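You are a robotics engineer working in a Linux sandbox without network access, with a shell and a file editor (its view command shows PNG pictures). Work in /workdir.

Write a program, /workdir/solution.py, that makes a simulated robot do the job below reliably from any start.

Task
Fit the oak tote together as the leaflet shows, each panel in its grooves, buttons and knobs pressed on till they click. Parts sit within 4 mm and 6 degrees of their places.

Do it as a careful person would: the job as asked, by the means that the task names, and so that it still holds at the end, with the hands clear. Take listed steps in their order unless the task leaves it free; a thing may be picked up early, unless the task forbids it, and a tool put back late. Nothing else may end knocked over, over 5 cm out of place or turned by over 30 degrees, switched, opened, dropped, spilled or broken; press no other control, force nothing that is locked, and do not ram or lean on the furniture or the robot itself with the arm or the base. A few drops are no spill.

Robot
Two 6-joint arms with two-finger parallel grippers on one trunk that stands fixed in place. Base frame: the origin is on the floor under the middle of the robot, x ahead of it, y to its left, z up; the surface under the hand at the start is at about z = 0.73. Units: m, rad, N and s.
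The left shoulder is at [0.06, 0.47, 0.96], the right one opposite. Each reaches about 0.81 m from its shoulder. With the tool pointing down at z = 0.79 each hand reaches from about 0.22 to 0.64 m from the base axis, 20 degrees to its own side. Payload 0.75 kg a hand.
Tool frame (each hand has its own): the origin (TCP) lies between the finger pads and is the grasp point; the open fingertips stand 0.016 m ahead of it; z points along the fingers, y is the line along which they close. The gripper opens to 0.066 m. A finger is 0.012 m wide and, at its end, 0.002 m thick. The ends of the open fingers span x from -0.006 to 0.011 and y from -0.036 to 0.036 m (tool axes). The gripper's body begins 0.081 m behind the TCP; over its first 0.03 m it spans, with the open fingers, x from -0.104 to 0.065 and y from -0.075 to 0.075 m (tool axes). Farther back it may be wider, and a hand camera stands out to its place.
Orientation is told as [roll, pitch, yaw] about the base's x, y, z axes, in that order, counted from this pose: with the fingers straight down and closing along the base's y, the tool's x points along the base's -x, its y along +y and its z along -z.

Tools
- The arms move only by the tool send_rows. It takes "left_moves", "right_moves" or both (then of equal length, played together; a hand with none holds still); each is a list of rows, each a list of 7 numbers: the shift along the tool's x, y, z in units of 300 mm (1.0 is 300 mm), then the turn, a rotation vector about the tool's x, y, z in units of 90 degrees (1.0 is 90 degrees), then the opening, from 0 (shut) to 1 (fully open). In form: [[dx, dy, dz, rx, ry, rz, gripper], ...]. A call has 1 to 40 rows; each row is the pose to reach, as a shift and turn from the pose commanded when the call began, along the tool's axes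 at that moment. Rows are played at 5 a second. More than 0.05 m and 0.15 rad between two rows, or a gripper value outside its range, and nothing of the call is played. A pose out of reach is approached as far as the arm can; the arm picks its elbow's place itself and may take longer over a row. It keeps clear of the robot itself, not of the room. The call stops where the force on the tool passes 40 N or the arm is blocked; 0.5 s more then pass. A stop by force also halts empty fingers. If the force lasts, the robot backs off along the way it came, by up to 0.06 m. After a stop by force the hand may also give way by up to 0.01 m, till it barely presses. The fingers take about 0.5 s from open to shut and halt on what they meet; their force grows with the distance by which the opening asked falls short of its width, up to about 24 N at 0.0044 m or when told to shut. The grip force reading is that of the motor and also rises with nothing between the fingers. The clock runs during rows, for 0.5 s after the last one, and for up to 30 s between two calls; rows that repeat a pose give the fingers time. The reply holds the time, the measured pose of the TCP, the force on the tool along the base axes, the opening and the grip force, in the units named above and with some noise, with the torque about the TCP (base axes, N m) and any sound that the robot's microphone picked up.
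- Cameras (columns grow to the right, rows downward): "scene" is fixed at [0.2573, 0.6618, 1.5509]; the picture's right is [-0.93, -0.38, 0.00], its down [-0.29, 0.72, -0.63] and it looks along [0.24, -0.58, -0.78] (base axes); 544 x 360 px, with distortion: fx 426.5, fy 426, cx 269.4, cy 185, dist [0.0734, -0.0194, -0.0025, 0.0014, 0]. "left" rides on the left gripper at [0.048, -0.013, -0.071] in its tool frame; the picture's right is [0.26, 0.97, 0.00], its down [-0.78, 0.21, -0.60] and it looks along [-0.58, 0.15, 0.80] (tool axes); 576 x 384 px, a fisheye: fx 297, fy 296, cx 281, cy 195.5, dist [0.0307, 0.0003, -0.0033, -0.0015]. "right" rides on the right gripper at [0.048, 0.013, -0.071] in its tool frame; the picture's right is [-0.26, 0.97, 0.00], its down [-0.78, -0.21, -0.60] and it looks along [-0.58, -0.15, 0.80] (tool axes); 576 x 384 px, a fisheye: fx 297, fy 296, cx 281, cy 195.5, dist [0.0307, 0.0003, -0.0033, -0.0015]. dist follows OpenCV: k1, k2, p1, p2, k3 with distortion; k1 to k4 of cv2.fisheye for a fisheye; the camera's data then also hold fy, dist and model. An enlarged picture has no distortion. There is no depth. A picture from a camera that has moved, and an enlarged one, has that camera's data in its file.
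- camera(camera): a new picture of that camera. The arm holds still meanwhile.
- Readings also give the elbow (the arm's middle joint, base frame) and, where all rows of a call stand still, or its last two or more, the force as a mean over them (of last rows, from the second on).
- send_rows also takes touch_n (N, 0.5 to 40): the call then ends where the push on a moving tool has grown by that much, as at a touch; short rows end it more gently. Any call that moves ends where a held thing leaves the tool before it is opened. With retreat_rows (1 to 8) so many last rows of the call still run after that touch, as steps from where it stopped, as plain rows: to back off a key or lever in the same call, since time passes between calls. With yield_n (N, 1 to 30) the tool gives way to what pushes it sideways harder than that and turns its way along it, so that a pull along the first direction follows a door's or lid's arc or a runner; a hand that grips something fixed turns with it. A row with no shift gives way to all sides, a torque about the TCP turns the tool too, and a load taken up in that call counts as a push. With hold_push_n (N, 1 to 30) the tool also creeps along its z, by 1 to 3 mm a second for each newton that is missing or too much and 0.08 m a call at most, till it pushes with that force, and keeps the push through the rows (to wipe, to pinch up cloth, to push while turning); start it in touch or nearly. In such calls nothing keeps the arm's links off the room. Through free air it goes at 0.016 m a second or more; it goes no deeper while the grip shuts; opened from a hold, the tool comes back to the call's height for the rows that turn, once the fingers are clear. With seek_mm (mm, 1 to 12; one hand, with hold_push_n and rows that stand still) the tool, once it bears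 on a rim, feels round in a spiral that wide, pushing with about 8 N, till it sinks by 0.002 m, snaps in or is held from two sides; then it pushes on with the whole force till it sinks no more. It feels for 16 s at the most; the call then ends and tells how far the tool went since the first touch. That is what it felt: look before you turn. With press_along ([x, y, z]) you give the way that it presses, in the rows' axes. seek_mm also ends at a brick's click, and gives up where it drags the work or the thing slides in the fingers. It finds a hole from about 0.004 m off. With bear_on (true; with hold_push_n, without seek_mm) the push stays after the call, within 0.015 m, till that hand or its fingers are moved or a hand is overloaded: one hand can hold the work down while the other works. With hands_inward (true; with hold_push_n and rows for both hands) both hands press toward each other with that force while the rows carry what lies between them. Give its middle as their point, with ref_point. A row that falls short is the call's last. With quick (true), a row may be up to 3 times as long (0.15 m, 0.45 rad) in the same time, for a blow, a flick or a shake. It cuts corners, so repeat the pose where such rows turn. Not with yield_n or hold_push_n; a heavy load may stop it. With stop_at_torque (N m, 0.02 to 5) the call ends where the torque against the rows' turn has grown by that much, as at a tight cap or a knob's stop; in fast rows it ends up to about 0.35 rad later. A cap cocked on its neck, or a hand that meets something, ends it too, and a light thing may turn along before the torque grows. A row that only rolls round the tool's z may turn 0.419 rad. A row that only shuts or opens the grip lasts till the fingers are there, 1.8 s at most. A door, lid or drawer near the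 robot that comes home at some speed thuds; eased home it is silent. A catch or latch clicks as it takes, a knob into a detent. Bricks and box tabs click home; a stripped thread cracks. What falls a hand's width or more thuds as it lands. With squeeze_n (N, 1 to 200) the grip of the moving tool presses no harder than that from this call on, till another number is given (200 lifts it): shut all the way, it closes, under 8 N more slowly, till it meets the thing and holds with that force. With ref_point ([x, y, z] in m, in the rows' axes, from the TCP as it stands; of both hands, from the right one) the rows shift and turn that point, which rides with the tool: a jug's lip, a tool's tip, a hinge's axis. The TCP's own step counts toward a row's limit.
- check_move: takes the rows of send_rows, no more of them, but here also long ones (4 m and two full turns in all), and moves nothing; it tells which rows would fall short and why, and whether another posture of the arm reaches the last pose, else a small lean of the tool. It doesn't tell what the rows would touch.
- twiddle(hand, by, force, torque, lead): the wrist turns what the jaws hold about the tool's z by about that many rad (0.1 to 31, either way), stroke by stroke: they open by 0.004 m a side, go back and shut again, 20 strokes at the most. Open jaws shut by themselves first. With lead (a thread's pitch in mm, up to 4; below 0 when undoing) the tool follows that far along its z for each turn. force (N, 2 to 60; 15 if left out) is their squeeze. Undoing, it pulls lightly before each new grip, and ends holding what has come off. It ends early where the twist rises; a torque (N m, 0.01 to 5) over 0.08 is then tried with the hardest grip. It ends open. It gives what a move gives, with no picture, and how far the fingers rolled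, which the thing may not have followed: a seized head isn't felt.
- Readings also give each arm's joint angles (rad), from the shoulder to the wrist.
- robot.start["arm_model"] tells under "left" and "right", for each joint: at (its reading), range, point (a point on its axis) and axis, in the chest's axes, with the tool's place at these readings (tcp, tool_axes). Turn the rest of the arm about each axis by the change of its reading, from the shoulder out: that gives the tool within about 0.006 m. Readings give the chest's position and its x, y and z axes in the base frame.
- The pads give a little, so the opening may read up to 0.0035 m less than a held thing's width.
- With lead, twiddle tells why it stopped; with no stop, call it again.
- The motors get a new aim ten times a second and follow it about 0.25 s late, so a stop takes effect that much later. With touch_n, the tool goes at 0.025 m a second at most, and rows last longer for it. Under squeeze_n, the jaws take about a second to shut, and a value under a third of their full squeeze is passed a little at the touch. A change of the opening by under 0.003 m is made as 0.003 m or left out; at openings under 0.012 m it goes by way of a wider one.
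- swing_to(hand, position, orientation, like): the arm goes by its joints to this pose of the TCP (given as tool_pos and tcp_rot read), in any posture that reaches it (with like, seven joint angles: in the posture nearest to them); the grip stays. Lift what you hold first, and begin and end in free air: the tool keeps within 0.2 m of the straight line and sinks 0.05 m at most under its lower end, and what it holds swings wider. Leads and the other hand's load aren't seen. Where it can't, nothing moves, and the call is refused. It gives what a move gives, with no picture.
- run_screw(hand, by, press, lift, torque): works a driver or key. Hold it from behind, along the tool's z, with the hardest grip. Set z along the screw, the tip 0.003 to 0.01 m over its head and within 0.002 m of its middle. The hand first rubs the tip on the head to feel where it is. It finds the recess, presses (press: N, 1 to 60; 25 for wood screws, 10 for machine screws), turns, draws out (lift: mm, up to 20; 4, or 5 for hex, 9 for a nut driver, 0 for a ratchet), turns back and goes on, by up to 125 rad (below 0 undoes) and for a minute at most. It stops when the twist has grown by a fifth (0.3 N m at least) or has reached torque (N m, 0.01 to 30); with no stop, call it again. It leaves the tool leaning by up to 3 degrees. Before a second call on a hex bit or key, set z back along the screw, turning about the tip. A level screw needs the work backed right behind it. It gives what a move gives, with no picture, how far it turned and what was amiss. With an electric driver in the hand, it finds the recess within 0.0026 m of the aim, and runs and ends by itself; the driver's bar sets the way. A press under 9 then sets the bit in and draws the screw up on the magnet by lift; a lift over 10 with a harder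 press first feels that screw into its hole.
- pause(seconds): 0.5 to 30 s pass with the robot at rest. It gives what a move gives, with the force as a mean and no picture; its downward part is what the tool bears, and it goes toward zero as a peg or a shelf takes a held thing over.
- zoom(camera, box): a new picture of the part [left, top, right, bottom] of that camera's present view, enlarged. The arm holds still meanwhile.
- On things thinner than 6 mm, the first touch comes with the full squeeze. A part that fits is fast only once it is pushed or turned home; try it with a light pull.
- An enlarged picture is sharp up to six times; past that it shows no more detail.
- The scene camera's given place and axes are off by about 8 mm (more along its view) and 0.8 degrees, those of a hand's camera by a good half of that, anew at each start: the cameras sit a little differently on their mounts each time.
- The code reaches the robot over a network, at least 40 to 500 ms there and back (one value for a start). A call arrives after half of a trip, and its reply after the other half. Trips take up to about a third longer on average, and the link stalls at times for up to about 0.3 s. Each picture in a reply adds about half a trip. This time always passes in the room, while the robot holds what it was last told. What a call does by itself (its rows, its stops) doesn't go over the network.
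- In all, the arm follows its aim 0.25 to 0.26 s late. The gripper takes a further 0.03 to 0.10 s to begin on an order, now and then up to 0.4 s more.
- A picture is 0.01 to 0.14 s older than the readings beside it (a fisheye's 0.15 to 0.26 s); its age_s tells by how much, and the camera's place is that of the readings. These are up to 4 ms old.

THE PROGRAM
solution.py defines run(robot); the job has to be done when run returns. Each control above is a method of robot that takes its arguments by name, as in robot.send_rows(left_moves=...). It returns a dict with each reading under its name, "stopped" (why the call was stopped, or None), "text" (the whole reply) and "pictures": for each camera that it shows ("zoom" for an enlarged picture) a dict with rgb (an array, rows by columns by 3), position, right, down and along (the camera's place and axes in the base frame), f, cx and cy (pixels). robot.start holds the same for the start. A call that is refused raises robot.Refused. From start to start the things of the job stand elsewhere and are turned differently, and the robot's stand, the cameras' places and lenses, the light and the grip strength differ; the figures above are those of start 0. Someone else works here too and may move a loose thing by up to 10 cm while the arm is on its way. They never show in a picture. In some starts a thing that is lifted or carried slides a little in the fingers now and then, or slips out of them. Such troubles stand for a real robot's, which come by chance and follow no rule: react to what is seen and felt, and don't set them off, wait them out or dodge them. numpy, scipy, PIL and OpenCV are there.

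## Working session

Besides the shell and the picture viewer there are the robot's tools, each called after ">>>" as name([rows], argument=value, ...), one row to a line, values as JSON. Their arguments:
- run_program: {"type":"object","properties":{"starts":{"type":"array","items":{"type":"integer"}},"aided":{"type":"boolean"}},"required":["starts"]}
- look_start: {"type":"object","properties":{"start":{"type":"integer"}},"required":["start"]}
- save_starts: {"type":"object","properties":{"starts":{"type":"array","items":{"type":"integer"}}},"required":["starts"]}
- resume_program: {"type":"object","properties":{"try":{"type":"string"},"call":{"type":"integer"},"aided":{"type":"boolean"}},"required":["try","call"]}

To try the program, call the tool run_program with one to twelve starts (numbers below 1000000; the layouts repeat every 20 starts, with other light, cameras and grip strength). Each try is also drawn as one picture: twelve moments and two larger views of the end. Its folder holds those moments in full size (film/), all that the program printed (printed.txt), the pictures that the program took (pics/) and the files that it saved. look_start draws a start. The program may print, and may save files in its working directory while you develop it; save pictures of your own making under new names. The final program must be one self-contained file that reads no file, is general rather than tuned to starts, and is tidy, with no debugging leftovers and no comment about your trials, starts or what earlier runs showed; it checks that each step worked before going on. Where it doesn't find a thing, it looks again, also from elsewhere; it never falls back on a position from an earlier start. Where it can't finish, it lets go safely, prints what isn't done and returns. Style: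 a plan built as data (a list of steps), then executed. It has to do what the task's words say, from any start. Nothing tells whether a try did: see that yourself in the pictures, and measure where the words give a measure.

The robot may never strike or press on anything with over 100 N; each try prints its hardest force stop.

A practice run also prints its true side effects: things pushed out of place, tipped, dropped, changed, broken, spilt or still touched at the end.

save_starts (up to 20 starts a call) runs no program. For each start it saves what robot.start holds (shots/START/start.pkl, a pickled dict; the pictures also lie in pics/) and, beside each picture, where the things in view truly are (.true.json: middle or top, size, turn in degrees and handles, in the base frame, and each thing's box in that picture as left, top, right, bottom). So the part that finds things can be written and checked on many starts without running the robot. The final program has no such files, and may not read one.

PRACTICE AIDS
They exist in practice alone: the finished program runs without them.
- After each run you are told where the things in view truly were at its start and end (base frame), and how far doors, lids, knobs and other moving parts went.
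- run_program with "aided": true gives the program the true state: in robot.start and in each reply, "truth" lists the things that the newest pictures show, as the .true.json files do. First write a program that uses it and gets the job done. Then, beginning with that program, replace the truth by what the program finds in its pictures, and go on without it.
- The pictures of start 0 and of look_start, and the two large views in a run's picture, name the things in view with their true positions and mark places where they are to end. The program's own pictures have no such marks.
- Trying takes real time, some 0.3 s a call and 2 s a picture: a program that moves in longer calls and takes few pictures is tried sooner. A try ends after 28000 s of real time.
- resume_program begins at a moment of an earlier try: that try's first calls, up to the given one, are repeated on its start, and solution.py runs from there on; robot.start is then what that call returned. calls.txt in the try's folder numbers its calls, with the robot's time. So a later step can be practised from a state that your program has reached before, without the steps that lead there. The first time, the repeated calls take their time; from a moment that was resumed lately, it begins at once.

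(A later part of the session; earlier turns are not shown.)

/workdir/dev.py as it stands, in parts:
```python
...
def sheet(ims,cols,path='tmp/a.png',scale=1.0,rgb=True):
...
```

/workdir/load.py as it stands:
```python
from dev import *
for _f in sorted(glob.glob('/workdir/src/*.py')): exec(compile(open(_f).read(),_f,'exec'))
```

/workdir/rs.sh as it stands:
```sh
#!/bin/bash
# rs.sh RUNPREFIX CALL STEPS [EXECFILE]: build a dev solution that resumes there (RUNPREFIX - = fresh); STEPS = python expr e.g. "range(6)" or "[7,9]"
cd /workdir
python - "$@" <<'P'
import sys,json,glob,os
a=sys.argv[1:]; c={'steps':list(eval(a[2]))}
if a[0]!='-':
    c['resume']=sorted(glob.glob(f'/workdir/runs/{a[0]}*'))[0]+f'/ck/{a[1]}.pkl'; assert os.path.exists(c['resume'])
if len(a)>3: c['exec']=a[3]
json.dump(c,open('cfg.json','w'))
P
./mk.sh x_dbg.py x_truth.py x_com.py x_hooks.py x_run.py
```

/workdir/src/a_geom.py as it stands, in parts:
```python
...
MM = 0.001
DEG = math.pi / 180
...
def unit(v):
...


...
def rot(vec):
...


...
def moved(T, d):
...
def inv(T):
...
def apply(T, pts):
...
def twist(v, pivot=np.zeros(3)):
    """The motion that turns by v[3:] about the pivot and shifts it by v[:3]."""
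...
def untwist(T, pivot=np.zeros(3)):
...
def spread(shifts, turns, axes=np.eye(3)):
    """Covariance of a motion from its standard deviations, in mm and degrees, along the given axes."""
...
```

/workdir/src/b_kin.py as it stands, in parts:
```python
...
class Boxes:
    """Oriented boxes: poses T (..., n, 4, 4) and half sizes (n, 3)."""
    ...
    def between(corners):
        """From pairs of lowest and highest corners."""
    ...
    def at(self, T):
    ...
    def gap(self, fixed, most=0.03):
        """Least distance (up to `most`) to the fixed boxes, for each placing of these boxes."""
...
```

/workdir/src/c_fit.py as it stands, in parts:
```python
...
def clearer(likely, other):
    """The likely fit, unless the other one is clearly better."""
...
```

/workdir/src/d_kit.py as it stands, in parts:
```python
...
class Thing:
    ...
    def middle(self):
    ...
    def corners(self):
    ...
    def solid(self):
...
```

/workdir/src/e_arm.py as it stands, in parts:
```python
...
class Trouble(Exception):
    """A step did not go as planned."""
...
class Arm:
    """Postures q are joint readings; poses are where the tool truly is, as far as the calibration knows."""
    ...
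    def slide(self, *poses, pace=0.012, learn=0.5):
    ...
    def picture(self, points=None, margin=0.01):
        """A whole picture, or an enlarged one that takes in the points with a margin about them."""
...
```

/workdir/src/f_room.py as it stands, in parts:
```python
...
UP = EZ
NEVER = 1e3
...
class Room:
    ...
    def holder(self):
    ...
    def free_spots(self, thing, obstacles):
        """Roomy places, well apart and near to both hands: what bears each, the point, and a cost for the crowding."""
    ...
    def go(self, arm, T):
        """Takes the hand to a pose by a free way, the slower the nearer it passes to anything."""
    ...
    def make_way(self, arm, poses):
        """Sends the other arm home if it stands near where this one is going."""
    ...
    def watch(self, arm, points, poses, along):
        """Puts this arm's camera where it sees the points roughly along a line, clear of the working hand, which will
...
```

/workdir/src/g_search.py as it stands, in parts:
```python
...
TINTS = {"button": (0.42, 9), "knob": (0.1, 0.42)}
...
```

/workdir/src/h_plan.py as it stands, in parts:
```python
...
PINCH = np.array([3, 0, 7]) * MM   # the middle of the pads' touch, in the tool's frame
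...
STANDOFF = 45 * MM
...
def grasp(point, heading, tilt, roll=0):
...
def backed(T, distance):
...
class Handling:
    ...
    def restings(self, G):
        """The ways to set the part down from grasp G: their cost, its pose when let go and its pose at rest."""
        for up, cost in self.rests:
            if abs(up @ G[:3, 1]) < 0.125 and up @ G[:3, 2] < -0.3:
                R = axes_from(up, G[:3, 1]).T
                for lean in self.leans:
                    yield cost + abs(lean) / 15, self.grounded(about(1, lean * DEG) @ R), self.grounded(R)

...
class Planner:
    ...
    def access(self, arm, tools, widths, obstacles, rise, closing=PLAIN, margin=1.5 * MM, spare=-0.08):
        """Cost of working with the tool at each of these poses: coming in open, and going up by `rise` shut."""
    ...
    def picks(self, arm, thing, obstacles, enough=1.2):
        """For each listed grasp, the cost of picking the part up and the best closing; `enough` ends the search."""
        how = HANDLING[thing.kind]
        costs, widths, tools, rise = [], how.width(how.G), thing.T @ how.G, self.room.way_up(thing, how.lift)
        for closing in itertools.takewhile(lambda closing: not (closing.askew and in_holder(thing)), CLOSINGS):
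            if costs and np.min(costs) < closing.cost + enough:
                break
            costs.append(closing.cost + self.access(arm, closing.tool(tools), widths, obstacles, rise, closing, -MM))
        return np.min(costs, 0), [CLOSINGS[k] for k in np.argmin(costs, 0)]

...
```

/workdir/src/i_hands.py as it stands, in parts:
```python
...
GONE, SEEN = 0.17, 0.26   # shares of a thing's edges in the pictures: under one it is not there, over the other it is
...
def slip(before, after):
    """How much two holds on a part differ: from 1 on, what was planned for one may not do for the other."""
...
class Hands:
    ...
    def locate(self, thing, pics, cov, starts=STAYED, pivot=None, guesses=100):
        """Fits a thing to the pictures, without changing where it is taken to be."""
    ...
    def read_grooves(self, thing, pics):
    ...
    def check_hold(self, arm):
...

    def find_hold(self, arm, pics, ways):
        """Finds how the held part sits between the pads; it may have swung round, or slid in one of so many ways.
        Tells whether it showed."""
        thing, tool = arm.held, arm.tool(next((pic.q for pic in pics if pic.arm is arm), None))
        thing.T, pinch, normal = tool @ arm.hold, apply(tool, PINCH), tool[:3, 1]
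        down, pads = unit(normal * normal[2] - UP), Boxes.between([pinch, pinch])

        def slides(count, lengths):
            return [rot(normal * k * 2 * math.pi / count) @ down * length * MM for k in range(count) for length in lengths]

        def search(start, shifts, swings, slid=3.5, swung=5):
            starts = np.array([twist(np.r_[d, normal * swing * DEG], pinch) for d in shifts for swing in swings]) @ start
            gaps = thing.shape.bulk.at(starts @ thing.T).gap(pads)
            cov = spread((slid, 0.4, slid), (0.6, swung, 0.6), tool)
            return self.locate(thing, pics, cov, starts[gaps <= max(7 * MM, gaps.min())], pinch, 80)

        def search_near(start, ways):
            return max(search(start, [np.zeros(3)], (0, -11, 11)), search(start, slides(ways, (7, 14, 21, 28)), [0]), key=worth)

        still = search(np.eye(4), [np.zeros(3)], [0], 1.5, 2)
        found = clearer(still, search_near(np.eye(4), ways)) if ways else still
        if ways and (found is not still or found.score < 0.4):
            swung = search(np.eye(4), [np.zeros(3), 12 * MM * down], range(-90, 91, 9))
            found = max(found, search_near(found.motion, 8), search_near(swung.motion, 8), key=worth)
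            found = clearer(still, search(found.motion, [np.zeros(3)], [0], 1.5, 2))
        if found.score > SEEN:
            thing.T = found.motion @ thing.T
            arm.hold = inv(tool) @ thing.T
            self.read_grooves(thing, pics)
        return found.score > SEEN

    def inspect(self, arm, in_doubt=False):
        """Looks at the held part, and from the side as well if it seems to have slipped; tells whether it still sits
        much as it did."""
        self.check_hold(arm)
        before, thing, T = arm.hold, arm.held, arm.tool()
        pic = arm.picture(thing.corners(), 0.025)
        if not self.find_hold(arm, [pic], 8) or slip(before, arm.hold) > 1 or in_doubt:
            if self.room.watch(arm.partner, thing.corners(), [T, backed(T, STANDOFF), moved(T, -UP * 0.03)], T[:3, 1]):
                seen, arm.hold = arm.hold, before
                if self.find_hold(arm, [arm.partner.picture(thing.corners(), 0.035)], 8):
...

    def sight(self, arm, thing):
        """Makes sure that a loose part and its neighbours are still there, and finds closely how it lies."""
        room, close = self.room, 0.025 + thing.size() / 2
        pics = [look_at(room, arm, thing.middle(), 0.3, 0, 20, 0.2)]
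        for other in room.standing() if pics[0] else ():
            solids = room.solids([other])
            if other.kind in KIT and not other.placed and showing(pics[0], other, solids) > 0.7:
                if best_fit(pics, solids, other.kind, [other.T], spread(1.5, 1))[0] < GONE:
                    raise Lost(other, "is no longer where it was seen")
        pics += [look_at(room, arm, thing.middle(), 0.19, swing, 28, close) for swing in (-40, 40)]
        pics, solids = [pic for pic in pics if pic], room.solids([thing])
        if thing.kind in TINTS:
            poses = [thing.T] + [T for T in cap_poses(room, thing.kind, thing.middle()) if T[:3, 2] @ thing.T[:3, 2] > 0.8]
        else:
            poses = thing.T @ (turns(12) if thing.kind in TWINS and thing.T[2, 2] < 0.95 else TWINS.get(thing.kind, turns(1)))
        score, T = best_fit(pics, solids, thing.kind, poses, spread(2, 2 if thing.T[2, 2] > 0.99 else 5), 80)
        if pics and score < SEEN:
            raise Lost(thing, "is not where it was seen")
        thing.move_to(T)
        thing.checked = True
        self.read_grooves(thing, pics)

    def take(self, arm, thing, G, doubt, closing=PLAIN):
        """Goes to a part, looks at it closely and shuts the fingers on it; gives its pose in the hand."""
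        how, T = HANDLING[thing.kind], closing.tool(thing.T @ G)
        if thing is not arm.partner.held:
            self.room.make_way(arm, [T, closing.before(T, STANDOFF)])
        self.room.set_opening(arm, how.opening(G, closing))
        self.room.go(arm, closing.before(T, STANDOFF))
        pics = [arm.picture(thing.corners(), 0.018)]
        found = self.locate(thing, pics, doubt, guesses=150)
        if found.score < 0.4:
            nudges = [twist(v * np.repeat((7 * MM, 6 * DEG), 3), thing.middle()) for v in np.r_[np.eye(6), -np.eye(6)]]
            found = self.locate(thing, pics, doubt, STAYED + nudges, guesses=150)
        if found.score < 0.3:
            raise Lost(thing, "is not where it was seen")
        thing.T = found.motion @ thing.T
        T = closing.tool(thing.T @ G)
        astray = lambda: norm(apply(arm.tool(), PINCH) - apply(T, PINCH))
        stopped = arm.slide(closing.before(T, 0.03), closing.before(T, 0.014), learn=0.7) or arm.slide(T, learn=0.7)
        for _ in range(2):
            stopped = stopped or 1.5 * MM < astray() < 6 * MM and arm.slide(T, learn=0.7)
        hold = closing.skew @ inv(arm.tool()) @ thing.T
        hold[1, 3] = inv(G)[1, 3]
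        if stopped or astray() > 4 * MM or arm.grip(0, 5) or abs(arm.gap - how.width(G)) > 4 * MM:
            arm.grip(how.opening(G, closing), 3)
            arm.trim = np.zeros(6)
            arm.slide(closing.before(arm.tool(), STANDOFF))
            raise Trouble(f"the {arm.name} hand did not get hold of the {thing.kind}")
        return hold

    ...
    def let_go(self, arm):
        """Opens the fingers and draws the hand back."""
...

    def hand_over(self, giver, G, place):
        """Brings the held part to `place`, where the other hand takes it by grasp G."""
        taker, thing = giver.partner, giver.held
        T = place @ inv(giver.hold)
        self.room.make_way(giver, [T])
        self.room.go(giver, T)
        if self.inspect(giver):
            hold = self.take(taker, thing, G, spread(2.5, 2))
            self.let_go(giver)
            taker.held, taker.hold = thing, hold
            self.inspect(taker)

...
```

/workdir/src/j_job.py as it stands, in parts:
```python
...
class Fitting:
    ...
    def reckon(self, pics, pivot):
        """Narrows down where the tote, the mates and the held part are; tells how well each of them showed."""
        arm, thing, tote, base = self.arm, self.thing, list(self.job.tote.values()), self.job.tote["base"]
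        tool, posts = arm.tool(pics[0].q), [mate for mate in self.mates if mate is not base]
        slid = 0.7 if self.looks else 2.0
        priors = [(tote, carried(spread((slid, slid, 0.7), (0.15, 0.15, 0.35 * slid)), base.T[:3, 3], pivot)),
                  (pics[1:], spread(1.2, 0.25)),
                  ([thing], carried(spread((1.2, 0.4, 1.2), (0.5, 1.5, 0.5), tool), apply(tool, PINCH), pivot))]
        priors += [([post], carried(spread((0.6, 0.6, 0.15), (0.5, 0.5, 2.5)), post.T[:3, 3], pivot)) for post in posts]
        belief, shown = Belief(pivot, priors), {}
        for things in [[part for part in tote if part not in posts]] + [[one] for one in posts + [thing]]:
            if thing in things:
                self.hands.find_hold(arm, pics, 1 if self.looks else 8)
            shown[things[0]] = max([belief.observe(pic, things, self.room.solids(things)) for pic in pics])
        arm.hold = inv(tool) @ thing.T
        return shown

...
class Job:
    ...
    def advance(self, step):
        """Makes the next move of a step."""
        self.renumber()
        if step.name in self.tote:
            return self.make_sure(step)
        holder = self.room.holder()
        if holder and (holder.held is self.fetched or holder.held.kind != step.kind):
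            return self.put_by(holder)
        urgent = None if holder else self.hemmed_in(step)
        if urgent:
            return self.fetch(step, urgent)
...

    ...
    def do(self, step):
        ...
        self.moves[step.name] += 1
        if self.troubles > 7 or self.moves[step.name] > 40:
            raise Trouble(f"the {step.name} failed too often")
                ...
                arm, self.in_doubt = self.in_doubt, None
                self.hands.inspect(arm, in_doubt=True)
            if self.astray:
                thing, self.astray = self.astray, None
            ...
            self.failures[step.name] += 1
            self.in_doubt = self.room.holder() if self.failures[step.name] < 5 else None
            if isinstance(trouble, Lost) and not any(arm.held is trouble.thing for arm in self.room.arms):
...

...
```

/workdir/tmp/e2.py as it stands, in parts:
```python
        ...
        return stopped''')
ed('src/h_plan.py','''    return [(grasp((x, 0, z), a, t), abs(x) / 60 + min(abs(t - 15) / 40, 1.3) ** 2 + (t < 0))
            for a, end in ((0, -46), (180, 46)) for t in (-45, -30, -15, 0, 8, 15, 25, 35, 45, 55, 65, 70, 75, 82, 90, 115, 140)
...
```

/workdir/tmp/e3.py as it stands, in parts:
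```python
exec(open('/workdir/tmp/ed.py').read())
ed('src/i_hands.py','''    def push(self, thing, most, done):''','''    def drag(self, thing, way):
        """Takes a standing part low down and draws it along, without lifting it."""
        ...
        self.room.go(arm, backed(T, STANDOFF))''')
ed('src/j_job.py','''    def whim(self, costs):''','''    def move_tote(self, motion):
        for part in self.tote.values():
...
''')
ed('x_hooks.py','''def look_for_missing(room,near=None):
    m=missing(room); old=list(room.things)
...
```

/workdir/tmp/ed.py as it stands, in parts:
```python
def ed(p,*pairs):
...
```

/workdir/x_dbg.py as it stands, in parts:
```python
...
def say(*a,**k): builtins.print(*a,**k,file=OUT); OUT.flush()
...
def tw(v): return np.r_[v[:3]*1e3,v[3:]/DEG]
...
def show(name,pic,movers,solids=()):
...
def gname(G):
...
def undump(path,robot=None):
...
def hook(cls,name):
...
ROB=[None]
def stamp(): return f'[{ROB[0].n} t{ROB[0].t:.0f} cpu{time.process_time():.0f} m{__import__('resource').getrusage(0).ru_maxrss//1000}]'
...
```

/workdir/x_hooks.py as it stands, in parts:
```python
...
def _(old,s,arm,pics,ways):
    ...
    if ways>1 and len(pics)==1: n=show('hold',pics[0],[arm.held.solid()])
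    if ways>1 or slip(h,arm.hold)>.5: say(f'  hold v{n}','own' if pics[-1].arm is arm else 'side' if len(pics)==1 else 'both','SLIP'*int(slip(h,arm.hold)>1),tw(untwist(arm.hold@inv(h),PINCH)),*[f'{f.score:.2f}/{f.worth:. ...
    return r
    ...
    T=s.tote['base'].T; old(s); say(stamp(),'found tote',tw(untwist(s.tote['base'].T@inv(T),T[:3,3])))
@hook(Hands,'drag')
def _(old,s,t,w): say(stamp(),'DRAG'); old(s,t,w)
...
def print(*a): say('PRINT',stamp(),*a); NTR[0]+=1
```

View /workdir/tmp/a.png

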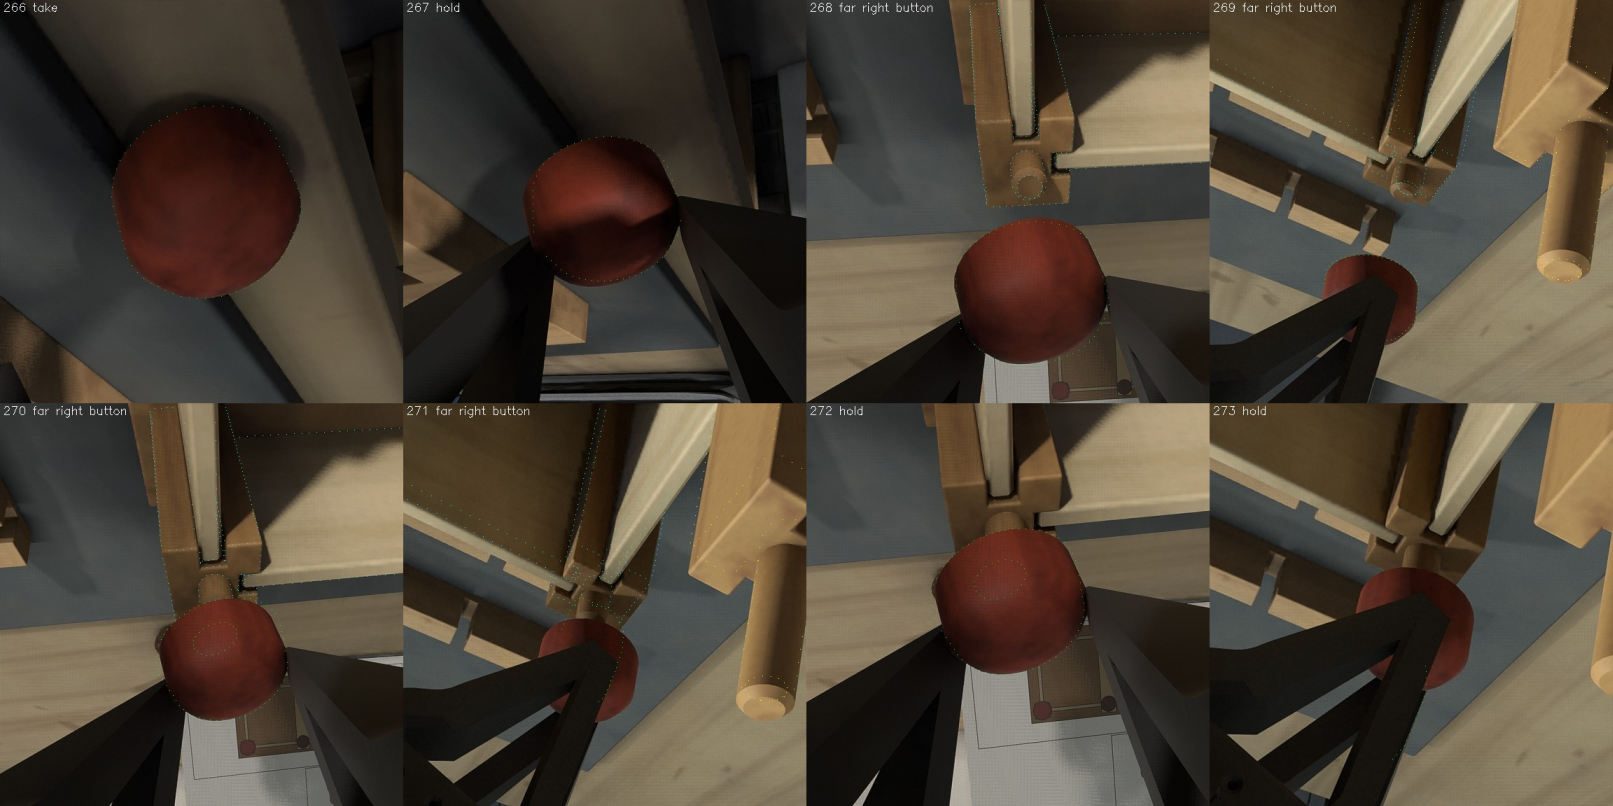

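```bash
cd /workdir && grep -h -A3 -E "pick .* \[ ?-?[0-9]+\. +-?[0-9]+\.\] " runs/02[6-9]_*/out.txt runs/03*/out.txt | grep -E "pick|hold" | tr -s ' ' | sed -e 's/\[[0-9]* t[0-9]* cpu[0-9]*\]//' | cut -c1-110 | paste - - | cut -c1-220; cat src/c_fit.py | sed -n 95,295p
```

```text
 pick left bar [254. -77. 743.] p[-58. 0. 0.] az-90 t90 [-12. 0.] ^| room 0.24	 hold v190 [-0.5 -0.4 -3.4 -0.1 -0.1 -0.3] 0.49/11 gap 19.2
 pick left corner post [672. 235. 742.] p[ 0. 0. 14.] az90 t128 [12. 0.] ^ room 0.04	 pick left corner post [594. 69. 755.] p[ 0. 0. 55.] az90 t30 [ 0. 18.] room 0.09
 hold v82 SLIP [ 4.8 -0.2 0.3 -1. -1.6 1.7] 0.23/2 0.40/13 0.43/16 0.40/13 0.44/16 0.46/18 0.43/16 0.44/17 0.4	 pick right corner post [626. -30. 756.] p[ 0. 0. 55.] az0 t55 [-12. 0.] room 0.11
 hold v5 SLIP [ 0.6 1.1 -2.3 0.3 -5.6 -4.2] 0.44/17 0.47/21 0.40/16 0.46/20 0.50/24 0.50/24 0.55/23 0.52/25 0.	 pick right corner post [542. -18. 757.] p[ 0. 0. 55.] az90 t15 [12. 0.] room 0.04
 hold v41 [ 0.8 -0. 0.1 -0.8 0.5 -0.1] 0.54/24 0.54/24 0.54/24 gap 25.1	 pick right bar [253. -76. 743.] p[0. 0. 0.] az-90 t90 [-12. 0.] ^ room 0.48
 hold v224 own [ 0.4 0.2 -1.7 0.7 -0.2 0.3] 0.54/13 0.55/13 gap 18.6	 pick right corner post [625. -30. 756.] p[ 0. 0. 55.] az0 t55 [-12. 0.] room 0.11
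 hold v5 own [ 0.4 0.4 1.6 0.2 3.1 -0.5] 0.58/15 0.58/15 gap 25.2	 pick right corner post [626. -30. 756.] p[ 0. 0. 55.] az0 t55 [-12. 0.] room 0.12
 hold v5 own [ 0.6 0.1 0.4 -0. 3. 0.1] 0.56/14 0.57/14 gap 25.1	 pick right button [309. 161. 736.] p[ 0. 0. 12.] az-90 t30 [ 0. 18.] ^ room 0.12
 hold v267 own [-0.3 -0.2 3.3 0.5 -4.8 -0.2] 0.28/2 0.34/3 gap 30.1	
    out = np.zeros(len(pts), bool)
    for shape, T in solids:
        Ti = inv(T)
        o = apply(Ti, eye)
        d = apply(Ti, pts) - o
        d[np.abs(d) < 1e-9] = 1e-9
        if len(shape.cores):
            t0 = (shape.cores[:, 0] + slack - o)[:, None] / d
            t1 = (shape.cores[:, 1] - slack - o)[:, None] / d
            enter, leave = np.minimum(t0, t1).max(2), np.maximum(t0, t1).min(2)
            out |= ((enter < leave) & (enter < 1) & (leave > 0)).any(0)
        for planes in shape.hulls:
            rate = d @ planes[:, :3].T
            t = -(planes[:, :3] @ o + planes[:, 3] + slack) / np.where(np.abs(rate) < 1e-12, 1e-12, rate)
            enter, leave = np.where(rate < 0, t, -1).max(1), np.where(rate < 0, 9, t).min(1)
            out |= (enter < leave) & (enter < 1) & (leave > 0)
    return out


def in_view(pic, solids):
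    """The solids that may show in the picture."""
    Ti, out = inv(pic.T), []
    for shape, T in solids:
        if len(shape.extent):
            C = apply(Ti @ T, shape.extent)
            uv = pic.pixels(C)
            if (C[:, 2] > 0).any() and (uv.max(0) > 0).all() and (uv.min(0) < (pic.w, pic.h)).all():
                out.append((shape, T))
    return out


def sample(image, uv):
    flat = uv.reshape(len(uv), -1, 2).astype(np.float32)
    out = cv2.remap(image, flat, None, cv2.INTER_LINEAR, borderMode=cv2.BORDER_REPLICATE)
    return out.reshape(uv.shape[:-1] + image.shape[2:])


def edge_points(pic, movers, solids, limit):
    """Visible edge points of the movers: place, pixel, normal in the picture, line number."""
    eye = pic.T[:3, 3]
    parts = []
    for k, (shape, T) in enumerate(movers):
        P, D, ids = shape.edges(apply(inv(T), eye))
        parts.append((apply(T, P), D @ T[:3, :3].T, ids + 1000 * k))
    P, D, ids = (np.concatenate(x) for x in zip(*parts))
    C = apply(inv(pic.T), P)
    uv = pic.pixels(C)
    step = pic.project(P + D * 1e-4) - uv
    size = np.linalg.norm(step, axis=1) * np.linalg.norm(C, axis=1) / pic.f[0] / 1e-4
    keep = np.flatnonzero((C[:, 2] > 0.015) & pic.inside(uv, 5) & (size > 0.2))
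    cells = np.floor(uv[keep] / 3).astype(int) @ [1, 1000] + ids[keep] * 1000000
    keep = keep[np.sort(np.unique(cells, return_index=True)[1])]
    keep = keep[~hidden(eye, P[keep], movers)]
    keep = keep[~hidden(eye, P[keep], solids + [(s, pic.T @ T) for s, T in pic.screens])]
    if len(keep) > limit:
        keep = keep[np.linspace(0, len(keep) - 1, limit).astype(int)]
    tangent = unit(step[keep])
    return P[keep], uv[keep], np.column_stack([-tangent[:, 1], tangent[:, 0]]), ids[keep]


def edge_candidates(pic, uv, normal, reach, most=5):
    """For each point, the offsets along its normal at which an edge crosses, and their strengths."""
    across = np.arange(-reach - 2, reach + 3, dtype=float)
    tangent = np.column_stack([normal[:, 1], -normal[:, 0]])
    grid = (uv[:, None, None] + normal[:, None, None] * across[None, :, None, None]
            + tangent[:, None, None] * np.array([-2.0, 0.0, 2.0])[None, None, :, None])
    strip = sample(pic.tone(), grid)
    line = strip.mean(2)
    g = np.linalg.norm(line[:, 2:] - line[:, :-2], axis=-1) / 2
    sideways = np.linalg.norm(strip[:, 2:-2, 2] - strip[:, 2:-2, 0], axis=-1) / 4
    slope = g * np.exp(line[:, 1:-1, 0])
    a, b, c, g = slope[:, :-2], slope[:, 1:-1], slope[:, 2:], g[:, 1:-1]
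    strength = g ** 2 / (g ** 2 + 0.02 ** 2) * g / (g + 0.02) * g ** 2 / (g ** 2 + 1.5 * sideways ** 2 + 1e-9)
    strength *= (b > a) & (b >= c)
    offset = across[2:-2] + np.clip(0.5 * (a - c) / np.minimum(a - 2 * b + c, -1e-9), -0.5, 0.5)
    best = np.argsort(-strength, axis=1)[:, :most]
    return np.take_along_axis(offset, best, 1), np.take_along_axis(strength, best, 1)


def edge_weights(uv, normal, ids):
    """What each edge point counts: less on a long line, and less where several lines fall together in the picture."""
    _, line, counts = np.unique(ids, return_inverse=True, return_counts=True)
    i, j = KDTree(uv).query_pairs(9, output_type="ndarray").T
    together = (np.abs(np.sum((uv[i] - uv[j]) * normal[i], 1)) < 2) & (np.abs(np.sum(normal[i] * normal[j], 1)) > 0.97)
    i, j, lines = i[together], j[together], np.eye(len(counts), dtype=bool)[line]
    lines[i, line[j]] = lines[j, line[i]] = True
    return (1 / np.sqrt(counts[line]) / lines.sum(1)).astype(np.float32)


def measure(views, movers, pivot, cov, limit, least):
    """For the visible edge points: how a motion shifts them, where edges were found beside them, and their weights."""
    rows = []
    for pic, solids in views:
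        P, uv, normal, ids = edge_points(pic, movers, solids, limit)
        if len(P) < 4:
            continue
        slope = np.stack([np.sum((pic.project(P + e * 1e-5) - uv) * normal, 1) for e in np.eye(3)], 1) / 1e-5
        J = np.hstack([slope, np.cross(P - pivot, slope)])
        reach = int(np.clip(2.5 * np.percentile(np.sqrt(np.sum(J @ cov * J, 1)), 90), least, 45))
        offset, strength = edge_candidates(pic, uv, normal, reach, 3 + reach // 6)
        pad = ((0, 0), (0, 10 - offset.shape[1]))
        rows.append((J, np.pad(offset, pad), np.pad(strength, pad), edge_weights(uv, normal, ids)))
    if not rows:
        return None
    J, offset, strength, weight = (np.concatenate(x) for x in zip(*rows))
    used = strength.any(0)
    return (J, offset[:, used], strength[:, used], weight) if used.any() else None


def climb(J, offset, strength, weight, starts, widths, pull):
    """Moves many guesses at once uphill on the edge agreement; `pull` is the prior's whitened mean."""
    x = starts.astype(np.float32)
    J, offset, strength = (v.astype(np.float32) for v in (J, offset, strength))
    JJ = (J[:, :, None] * J[:, None, :]).reshape(len(J), 36)
    for width in widths:
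        r = offset[None] - (x @ J.T)[..., None]
        w = strength * np.exp(np.maximum(-0.5 / width ** 2 * r * r, -20))
        total = w.sum(2)
        k = weight / (total + 0.15) / width ** 2
        H = ((k * total) @ JJ).reshape(-1, 6, 6).astype(float) + np.eye(6)
        x = (x + np.linalg.solve(H, ((k * (w * r).sum(2)) @ J - (x - pull))[..., None])[..., 0]).astype(np.float32)
    r = offset[None] - (x @ J.T)[..., None]
    agree = (strength * np.exp(np.maximum(-0.5 / widths[-1] ** 2 * r * r, -20))).max(2)
    return x, H, agree


class Fit:
    """Finds the rigid motion that lays the movers' edges on those in the pictures.

    `cov` is the covariance of that motion (shift, then turn about `pivot`, in base axes).
    `score` is the share of the edges that were found, `support` their amount, `worth` what it has beyond chance,
    and `info` the inverse covariance."""

    def __init__(self, pics, movers, solids, pivot, cov, guesses=60, limit=260):
        self.pivot = pivot = np.array(pivot, float)
        self.motion, self.twist, self.info, self.cov = np.eye(4), np.zeros(6), np.zeros((6, 6)), cov
        self.score = self.support = self.worth = 0.0
        views = [(pic, in_view(pic, solids)) for pic in pics]
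        values, vectors = np.linalg.eigh(cov)
        root = vectors * np.sqrt(np.maximum(values, 1e-14))
        total = np.zeros(6)
        for stage in range(3):
            now = twist(total, pivot)
            data = measure(views, [(s, now @ T) for s, T in movers], pivot + total[:3],
                           cov * (1, 0.01, 0)[stage], limit * (1, 2, 2)[stage], (4, 5, 3)[stage])
            if data is None:
                return
            J, offset, strength, weight = data
            J, pull = J @ root, np.linalg.solve(root, -total)
            starts, widths = np.zeros((1, 6)), (1.5, 1.2, 1.0, 1.0) if stage == 1 else (1.0, 0.8, 0.8, 0.8)
            if stage == 0:
                starts = np.random.default_rng(0).normal(size=(guesses, 6)) * np.linspace(0, 1.2, guesses)[:, None]
                widths = np.geomspace(np.clip(0.35 * np.median(np.linalg.norm(J, axis=1)), 1.5, 6), 1.1, 9)
            x, H, agree = climb(J, offset, strength, weight, starts, widths, pull)
            best = int(np.argmax(agree @ weight - 0.25 * np.sum((x - pull) ** 2, 1)))
            step = root @ x[best]
            total = np.r_[total[:3] + step[:3], rotvec(rot(step[3:]) @ rot(total[3:]))]
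        unroot = np.linalg.inv(root)
        self.motion, self.twist = twist(total, pivot), total
        self.info = unroot.T @ (H[best] - np.eye(6)) @ unroot
        self.cov = root @ np.linalg.inv(H[best]) @ root.T
        self.support = float(agree[best] @ weight)
        self.score, self.worth = self.support / float(weight.sum()), self.support - 0.2 * float(weight.sum())


def fit_from(starts, pics, movers, solids, pivot, cov, guesses=60):
    """The best of the fits that begin with each of these motions."""
    fits = [Fit(pics, [(shape, start @ T) for shape, T in movers], solids, pivot, cov, guesses) for start in starts]
    found, start = max(zip(fits, starts), key=lambda pair: pair[0].worth)
    found.motion = found.motion @ start
    return found


def worth(found):
    return found.worth


def clearer(likely, other):
    """The likely fit, unless the other one is clearly better."""
    return other if other.worth > 1.1 * likely.worth + 0.6 else likely


class Belief:
    """A joint Gaussian over small motions about one pivot, narrowed picture by picture. Each motion moves a group of
    things, or a picture's camera; `priors` holds each group with the covariance of its motion."""

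    def __init__(self, pivot, priors):
        self.pivot, self.groups, self.cov = pivot, [group for group, _ in priors], block_diag(*(cov for _, cov in priors))

    def observe(self, pic, things, solids):
        """Fits things that move together to a picture and, if the fit is good, moves all by it. Gives the fit's score."""
        A = np.kron([[(things[0] in group) - (pic in group) for group in self.groups]], np.eye(6))
        before = A @ self.cov @ A.T + spread((0.12, 0.12, 1), 0.2, axes_from(self.pivot - pic.T[:3, 3], pic.T[:3, 1]))
        found = Fit([pic], [thing.solid() for thing in things], solids, self.pivot, before)
        if found.score > 0.3 and found.support > 3:
            gain = self.cov @ A.T @ np.linalg.inv(before)
            self.cov = self.cov + gain @ (found.cov - before) @ gain.T
            for group, step in zip(self.groups, (gain @ found.twist).reshape(-1, 6)):
                for member in group:
                    member.T = twist(step, self.pivot) @ member.T
        return found.score
```

```bash
cd /workdir && export OMP_NUM_THREADS=1 OPENBLAS_NUM_THREADS=1 && python - <<'E'
exec(open('/workdir/tmp/ed.py').read())
s=open('src/i_hands.py').read()
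a=s.index('    def find_hold('); b=s.index('    def sight(')
s=s[:a]+'''    def find_hold(self, arm, pics, ways):
        """Finds how the held part sits between the pads; it may have swung round, or slid in one of so many ways.
        A round one may also be cocked. Gives the fit."""
        thing, tool = arm.held, arm.tool(next((pic.q for pic in pics if pic.arm is arm), None))
        thing.T, pinch, normal = tool @ arm.hold, apply(tool, PINCH), tool[:3, 1]
        down, pads = unit(normal * normal[2] - UP), Boxes.between([pinch, pinch])
        cocked = 6 if thing.kind in TINTS else 0.6
        close, wide = spread((1.5, 0.4, 1.5), (0.6, 2, 0.6), tool), spread((3.5, 0.4, 3.5), (cocked, 5, cocked), tool)

        def slides(count, lengths):
            return [rot(normal * k * 2 * math.pi / count) @ down * length * MM for k in range(count) for length in lengths]

        def search(start, cov, shifts=(np.zeros(3),), swings=(0,)):
            starts = np.array([twist(np.r_[d, normal * swing * DEG], pinch) for d in shifts for swing in swings]) @ start
            gaps = thing.shape.bulk.at(starts @ thing.T).gap(pads)
            return self.locate(thing, pics, cov, starts[gaps <= max(7 * MM, gaps.min())], pinch, 80)

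        def search_near(start, ways):
            return max(search(start, wide, swings=(0, -11, 11)), search(start, wide, slides(ways, (7, 14, 21, 28))), key=worth)

        still = search(np.eye(4), close)
        found = clearer(still, search_near(np.eye(4), ways)) if ways else still
        if ways and (found is not still or found.score < 0.4):
            swung = search(np.eye(4), wide, [np.zeros(3), 12 * MM * down], range(-90, 91, 9))
            found = max(found, search_near(found.motion, 8), search_near(swung.motion, 8), key=worth)
            found = clearer(still, search(found.motion, close))
        if found.score > SEEN:
            thing.T = found.motion @ thing.T
            arm.hold = inv(tool) @ thing.T
        return found

    def inspect(self, arm, in_doubt=False):
        """Looks at the held part, and from the side as well if it seems to have slipped; tells whether it still sits
        much as it did."""
        self.check_hold(arm)
        before, thing, T = arm.hold, arm.held, arm.tool()
        pics = [arm.picture(thing.corners(), 0.025)]
        found = self.find_hold(arm, pics, 8)
        in_doubt = in_doubt or found.score < 0.35 or slip(before, arm.hold) > 1
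        if in_doubt and self.room.watch(arm.partner, thing.corners(), [T, backed(T, STANDOFF), moved(T, -UP * 0.03)], T[:3, 1]):
            pics.insert(0, arm.partner.picture(thing.corners(), 0.035))
            seen, arm.hold, rated = arm.hold, before, []
            self.find_hold(arm, pics[:1], 8)
            for arm.hold in (before, seen, arm.hold):
                fits = [self.find_hold(arm, [pic], 0) for pic in pics]
                rated.append((sum(map(worth, fits)), arm.hold, fits[-1]))
            _, arm.hold, found = max(rated, key=first)
        thing.T = arm.tool(pics[-1].q) @ arm.hold
        if found.score > SEEN:
            self.read_grooves(thing, pics[-1:])
        return slip(before, arm.hold) < 1

'''+s[b:]
open('src/i_hands.py','w').write(s)
ed('src/i_hands.py','''    def hand_over(self''','''    def abandon(self, arm):
        """Lets go of the held part as low as may be over a free spot, however it then comes to lie."""
        room, thing, options = self.room, arm.held, []
        turned = np.array([grasp((0, 0, 0), heading, tilt) for heading in range(0, 360, 20) for tilt in range(-45, 66, 10)])
        heights = (turned @ arm.hold)[:, 2] @ np.c_[thing.shape.extent, np.ones(len(thing.shape.extent))].T
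        lowest, obstacles = np.minimum(heights.min(1), -12 * MM) - 2 * MM, room.obstacles(without=[thing])
        for _, point, crowded in room.free_spots(thing, obstacles):
            tools = moved(turned, point - np.outer(lowest, UP))
            costs = crowded + 150 * (heights.mean(1) - lowest) + self.planner.access(arm, tools, arm.gap, obstacles, 0.03)
            costs[thing.shape.bulk.at(tools @ arm.hold).gap(obstacles) < MM] = NEVER
            options.append((costs.min(), tools[costs.argmin()]))
        cost, T = min(options, key=first, default=(NEVER, None))
        if cost >= NEVER:
            raise Trouble(f"no room to let go of the {thing.kind}")
        room.make_way(arm, [T])
        room.go(arm, moved(T, UP * 0.03))
        arm.slide(T, pace=4 * MM)
        self.let_go(arm)
        return thing

    def hand_over(self''',
'''        hold = closing.skew @ inv(arm.tool()) @ thing.T
''','''        hold = (np.eye(4) if thing.kind in TINTS else closing.skew) @ inv(arm.tool()) @ thing.T
''')
ed('src/j_job.py','''            if thing in things:
                self.hands.find_hold(arm, pics, 1 if self.looks else 8)
''','''            if thing in things and self.hands.find_hold(arm, pics, 1 if self.looks else 8).score > SEEN:
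                self.hands.read_grooves(thing, pics)
''',
'''        if self.troubles > 7 or self.moves[step.name] > 40:''','''        if self.troubles > 9 or self.moves[step.name] > 50:''',
'''                self.hands.inspect(arm, in_doubt=True)
''','''                if self.troubles % 3 or arm.held.kind == "panel":
                    self.hands.inspect(arm, in_doubt=True)
                else:
                    self.astray = self.hands.abandon(arm)
''',
'''self.room.holder() if self.failures[step.name] < 5 else None''','''self.room.holder()''')
ed('src/h_plan.py','''            if abs(up @ G[:3, 1]) < 0.125 and''','''            if abs(up @ G[:3, 1]) < 0.125 + 0.25 * abs(up[2]) and''',
'''            costs.append(closing.cost + self.access(''','''            cocking = 6 * (closing.askew and thing.kind in TINTS)
            costs.append(closing.cost + cocking + self.access(''')
ed('x_hooks.py','''@hook(Hands,'drag')''','''@hook(Hands,'abandon')
def _(old,s,a): say(stamp(),'ABANDON'); return old(s,a)
@hook(Hands,'inspect')
def _(old,s,arm,**k):
    h=arm.hold; n=ROB[0].n; r=old(s,arm,**k)
    if ROB[0].n>n+1: say('  hold settled',tw(untwist(arm.hold@inv(h),PINCH)))
    return r
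@hook(Hands,'drag')''',"if ways>1 or slip(h,arm.hold)>.5:","if ways>1 or ways and slip(h,arm.hold)>.5:")
E
grep -n "def moved" -A8 src/a_geom.py; grep -n "def apply" -A5 src/a_geom.py; ls runs/032_start72/holds | sort -n | tail -8; ls runs/032_start72/looks | sort -n | tail -3; cat t_hold.py | head -30; cat off.py
```

```text
76:def moved(T, d):
77-    return pose(T, T[..., :3, 3] + d)
78-
79-
80-def inv(T):
81-    R = np.swapaxes(T[..., :3, :3], -1, -2)
82-    return pose(R, -(R @ T[..., :3, 3:])[..., 0])
83-
84-
85:def apply(T, pts):
86-    return np.asarray(pts, float) @ T[:3, :3].T + T[:3, 3]
87-
88-
89-def twist(v, pivot=np.zeros(3)):
90-    """The motion that turns by v[3:] about the pivot and shifts it by v[:3]."""
272.pkl
273.pkl
274.pkl
275.pkl
276.pkl
277.pkl
278.pkl
279.pkl
259.pkl
268.pkl
270.pkl
# t_hold.py RUN start... : the hold search on the pictures taken after picks, with made-up slips
from off import *
import load as L, json
np.set_printoptions(precision=1,suppress=True,linewidth=200)
def cases(run):
    d=rundir(run); calls=open(d+'/calls.txt').readlines(); files=sorted(glob.glob(d+'/pics/*_zoom.json'),key=lambda f:int(os.path.basename(f).split('_')[0]))
    for n in sorted(int(os.path.basename(f)[:-4]) for f in glob.glob(d+'/ck/*.pkl')):
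        if 'zoom' not in calls[n-1]: continue
        job=ck(run,n); l,r=job.room.arms; l.partner,r.partner=r,l
        arm=next((a for a in job.room.arms if a.held),None); k=sum('zoom' in c for c in calls[:n])-1
        if not arm or k>=len(files): continue
        data=json.load(open(files[k])); data['rgb']=cv2.imread(files[k][:-4]+'png')[...,::-1]; p=Picture(data)
        p.arm,p.gap,p.q=arm,arm.gap,arm.chain.solve(p.told@inv(arm.told_mount)); arm.correct(p)
        if np.abs(p.q-arm.q).max()<.02: yield n,job,arm,p
if __name__=='__main__':
  rng=np.random.default_rng(1); L.NSH[0]=10*int(sys.argv[2])
  for st in sys.argv[2:]:
    for n,job,arm,p in cases(f'{sys.argv[1]}_start{st}'):
        h=arm.hold; t=time.time(); job.hands.find_hold(arm,[p],8); t=time.time()-t; h1=arm.hold; out=[]
        if slip(h,h1)>.5: out.append(f'CHANGED {tw(untwist(h1@inv(h),PINCH))} v{show("h",p,[arm.held.solid()])}')
        down=unit(-arm.tool()[2,:3]*(1,0,1))
        for name,v in (('slide',np.r_[down*rng.uniform(5,25)*MM*(.4 if arm.held.kind in TINTS else 1),0,rng.normal()*3*DEG,0]),('swing',np.r_[down*rng.uniform(0,5)*MM,0,rng.choice([-1,1])*rng.uniform(8,70)*DEG,0])):
            arm.hold=inv(twist(v,PINCH))@h1; job.hands.find_hold(arm,[p],8)
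            if slip(h1,arm.hold)>.6: out.append(f'{name} {tw(v)[[0,2,4]]} left {tw(untwist(arm.hold@inv(h1),PINCH))[[0,2,4]]}')
        print(st,n,arm.held.kind,f'{t:.1f}s',*out,flush=True)
# offline use of checkpoints / looks: from off import *
from load import *
import builtins
_src=open('/workdir/x_dbg.py').read().replace("open('out.txt','w')","sys.stdout").replace("cv2.imwrite(f'v{","cv2.imwrite(f'/workdir/tmp/v{")
for _c in list(globals().values()):
    if isinstance(_c,type) and _c.__name__ in globals() and _c.__module__=='load': _c.__module__=__name__
import load as _l
exec(compile(_src,'x_dbg','exec'),_l.__dict__); exec(open('/workdir/x_truth.py').read()+open('/workdir/x_com.py').read(),_l.__dict__)
from load import *
def rundir(p): return last(int(p)) if p[0]=='-' else sorted(glob.glob(f'/workdir/runs/{p}*'))[0]
def ck(p,n): return undump(f'{rundir(p)}/ck/{n}.pkl')
def lk(p,n): return undump(f'{rundir(p)}/looks/{n}.pkl')
```

```bash
cd /workdir && export OMP_NUM_THREADS=1 OPENBLAS_NUM_THREADS=1 && cat > tmp/w.py <<'E'
import sys; sys.path.insert(0,'/workdir')
from off import *
import load as L
np.set_printoptions(precision=1,suppress=True)
ims=[]
for n in (267,272,273):
    s,arm,pics=undump(f'runs/032_start72/holds/{n}.pkl'); h=arm.hold
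    f=s.find_hold(arm,pics,8); print(n,tw(untwist(arm.hold@inv(h),PINCH)),f.score,f.worth,'axis in tool',arm.hold[:3,2]*100,apply(arm.hold,(0,0,.009))*1e3)
    ims.append(cv2.imread(f'tmp/v{show("h",pics[0],[arm.held.solid()]):03d}.jpg'))
sheet(ims,3,scale=.8,rgb=False)
# all cap holds: how often does the looser rival win?
import glob
k=0
for f in sorted(glob.glob('runs/032_start[46]*/holds/*.pkl')):
    s,arm,pics=undump(f)
    if arm.held.kind in TINTS and pics[0].arm is arm:
        h=arm.hold; r=s.find_hold(arm,pics,8); d=untwist(arm.hold@inv(h),PINCH); k+=1
        if max(abs(d[3]),abs(d[5]))>1.5*DEG or r.score<.45: print(f[5:],arm.held.kind,tw(d),f'{r.score:.2f}/{r.worth:.0f}')
print(k)
E
python tmp/w.py
```

```text
267 [ 0.3  1.1 -0.3 11.3 -0.1 -0. ] 0.8147114133306227 13.887329864501954 axis in tool [-49.9  17.1 -84.9] [ 7.4 -0.1 13.2]
272 [-1.7 -0.3  3.1  4.1  4.  -2. ] 0.37526807878820867 5.735941123962402 axis in tool [-91.4   1.8  40.5] [ 7.3 -1.4 17.8]
273 [  7.5  -1.8  -3.4   1.1 -78.6  -9.2] 0.7969413531006168 8.123605918884277 axis in tool [-50.8  15.6 -84.7] [ 3.6 -2.2 10.6]
032_start60/holds/170.pkl button [-1.2 -0.3 -1.4 -4.6 -1.7  2.4] 0.76/13
032_start62/holds/203.pkl button [-0.3  0.3 -2.   3.2  0.4 -2.4] 0.81/14
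55
```

View /workdir/tmp/a.png

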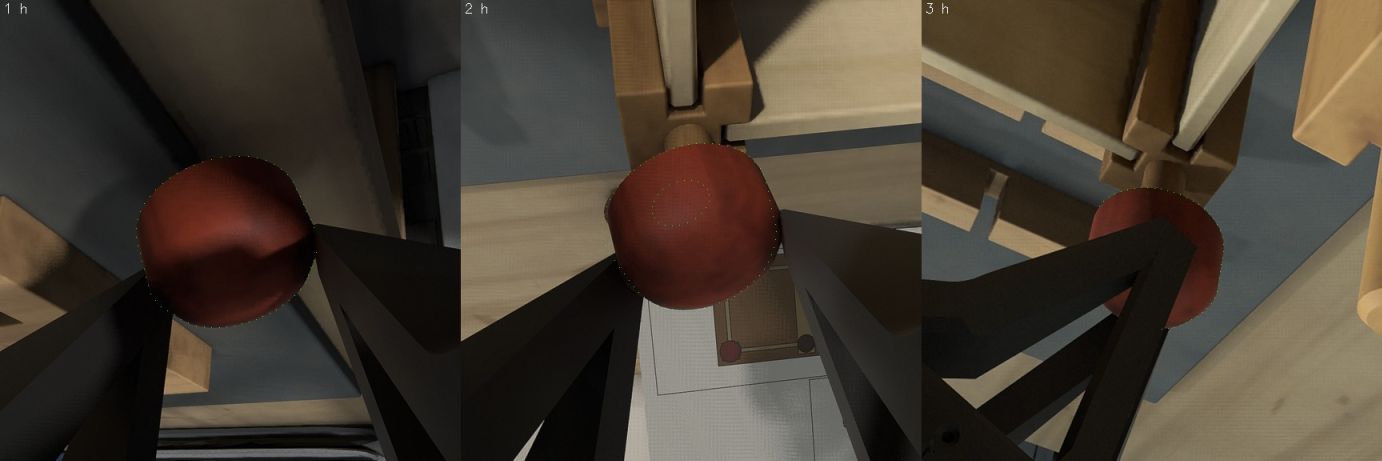

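```bash
cd /workdir && export OMP_NUM_THREADS=1 OPENBLAS_NUM_THREADS=1 && cat > tmp/w.py <<'E'
import sys; sys.path.insert(0,'/workdir')
from off import *
np.set_printoptions(precision=1,suppress=True)
def follow(s,path,pace=0,learn=0):
    s.q=s.want=np.atleast_2d(path)[-1]
    if s.held: s.held.T=s.tool()@s.hold
Arm.follow=follow
def grip(s,o,rows=0): s.opening=s.gap=o
Arm.grip=grip
import glob
fs=sorted(glob.glob('runs/032_start72/holds/*.pkl')+glob.glob('runs/032_start61/holds/*.pkl'))
for f in fs[::3]:
    s,arm,pics=undump(f); l,r=s.room.arms; l.partner,r.partner=r,l
    if arm.held.kind=='panel': continue
    t=arm.held; g=gname(inv(arm.hold))
    try: s.abandon(arm); print(t.kind,g,'->',t.middle()*1e3,'axis',t.T[:3,2],'low',round(t.corners()[:,2].min()*1e3))
    except Trouble as e: print(t.kind,g,e)
E
python tmp/w.py; ./rs.sh 032_start72 894 "range(19)"
```

```text
corner post p[ 1.  0. 55.] az-180 t45 -> [298.8  39.1 754.7] axis [ 0.2  1.  -0. ] low 742
button p[ 0. -0. 12.] az-92 t10 -> [346.8 222.8 771.5] axis [0.1 0.1 1. ] low 761
button p[-0. -0. 17.] az89 t20 -> [303.1  82.4 751.9] axis [-0.  -0.1  1. ] low 742
bar p[-25.  -0.   4.] az0 t25 -> [290.3  19.9 751.4] axis [ 0. -0.  1.] low 742
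knob p[-0.  0. 15.] az-30 t20 -> [302.8 -38.4 755.7] axis [ 0.1 -0.1  1. ] low 742
corner post p[-0.  0. 55.] az-90 t35 -> [299.2  82.9 764.9] axis [ 0.2 -0.9  0.3] low 742
corner post p[-0.  0. 14.] az-180 t90 -> [339.5 -10.3 757.3] axis [-0.2  1.  -0.1] low 741
button p[-0. -0. 17.] az-90 t30 -> [341.6 -68.  751.2] axis [0.1 0.  1. ] low 741
button p[18.  5.  8.] az15 t110 -> [344.4 -59.8 769.4] axis [ 0.2  0.9 -0.4] low 754
button p[18.  5.  8.] az15 t110 -> [344.5 -59.1 769.4] axis [ 0.2  0.9 -0.4] low 754
tall post p[-1. -0. 64.] az180 t45 -> [361.9   9.3 766.6] axis [0.8 0.6 0.2] low 741
corner post p[ 0.  0. 36.] az-180 t35 -> [351.2  -0.8 764. ] axis [0.5 0.8 0.3] low 741
corner post p[ 0.  1. 56.] az90 t102 -> [338.7  -5.  755.4] axis [ 0.2 -1.   0. ] low 741
corner post p[-0. -0. 14.] az-90 t140 -> [361. -68. 757.] axis [ 1.   0.  -0.1] low 741
07:13:14
```

>>> resume_program(try="032_start72", call=894)

```text
start 72: the program ran to its end; ended at 2777 s after 363 calls; force stops 0; side effects: none; picture: runs/033_start72/film.png
truly, at the start (base frame, m): corner post middle [0.414, 0.394, 0.748], turned 11.0 degrees; corner post middle [0.452, 0.329, 0.752], turned 142.0 degrees; corner post middle [0.636, -0.028, 0.787], turned 1.0 degrees; corner post middle [0.638, 0.178, 0.787], turned 129.0 degrees; tall post middle [0.57, 0.175, 0.835], turned -90.0 degrees; tall post middle [0.57, 0.241, 0.835], turned -90.0 degrees; ply panel middle [0.385, -0.28, 0.778], turned -90.0 degrees; ply panel middle [0.431, -0.28, 0.778], turned -90.0 degrees; ply panel middle [0.477, -0.28, 0.778], turned -90.0 degrees; ply panel middle [0.523, -0.28, 0.778], turned -90.0 degrees; ply panel middle [0.569, -0.28, 0.778], turned -90.0 degrees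; ply panel middle [0.615, -0.28, 0.778], turned -90.0 degrees; carrying bar middle [0.415, 0.066, 0.749], turned -82.0 degrees; red button middle [0.677, 0.238, 0.748], turned -3.0 degrees; red button middle [0.317, 0.063, 0.744], turned 27.0 degrees; red button middle [0.484, 0.28, 0.748], turned -4.0 degrees
truly, at the end (base frame, m): corner post middle [0.474, 0.075, 0.791], turned -89.0 degrees; corner post middle [0.473, -0.157, 0.791], turned -1.0 degrees; corner post middle [0.589, -0.157, 0.791], turned 90.0 degrees; corner post middle [0.59, 0.075, 0.791], turned 180.0 degrees; tall post middle [0.589, -0.041, 0.835], turned 90.0 degrees; tall post middle [0.474, -0.041, 0.835], turned -90.0 degrees; ply panel middle [0.532, -0.158, 0.794], turned 0.0 degrees; ply panel middle [0.532, 0.075, 0.794], turned 0.0 degrees; ply panel middle [0.474, 0.017, 0.794], turned -90.0 degrees; ply panel middle [0.59, 0.017, 0.794], turned -90.0 degrees; ply panel middle [0.589, -0.1, 0.794], turned -90.0 degrees; ply panel middle [0.474, -0.1, 0.794], turned -90.0 degrees; carrying bar middle [0.531, -0.041, 0.909], turned -180.0 degrees; red button middle [0.473, -0.157, 0.84], turned 95.0 degrees; red button middle [0.59, 0.075, 0.84], turned 172.0 degrees; red button middle [0.474, 0.075, 0.84], turned -137.0 degrees
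DONE [1257 t2777 cpu85 m134] [0]
```

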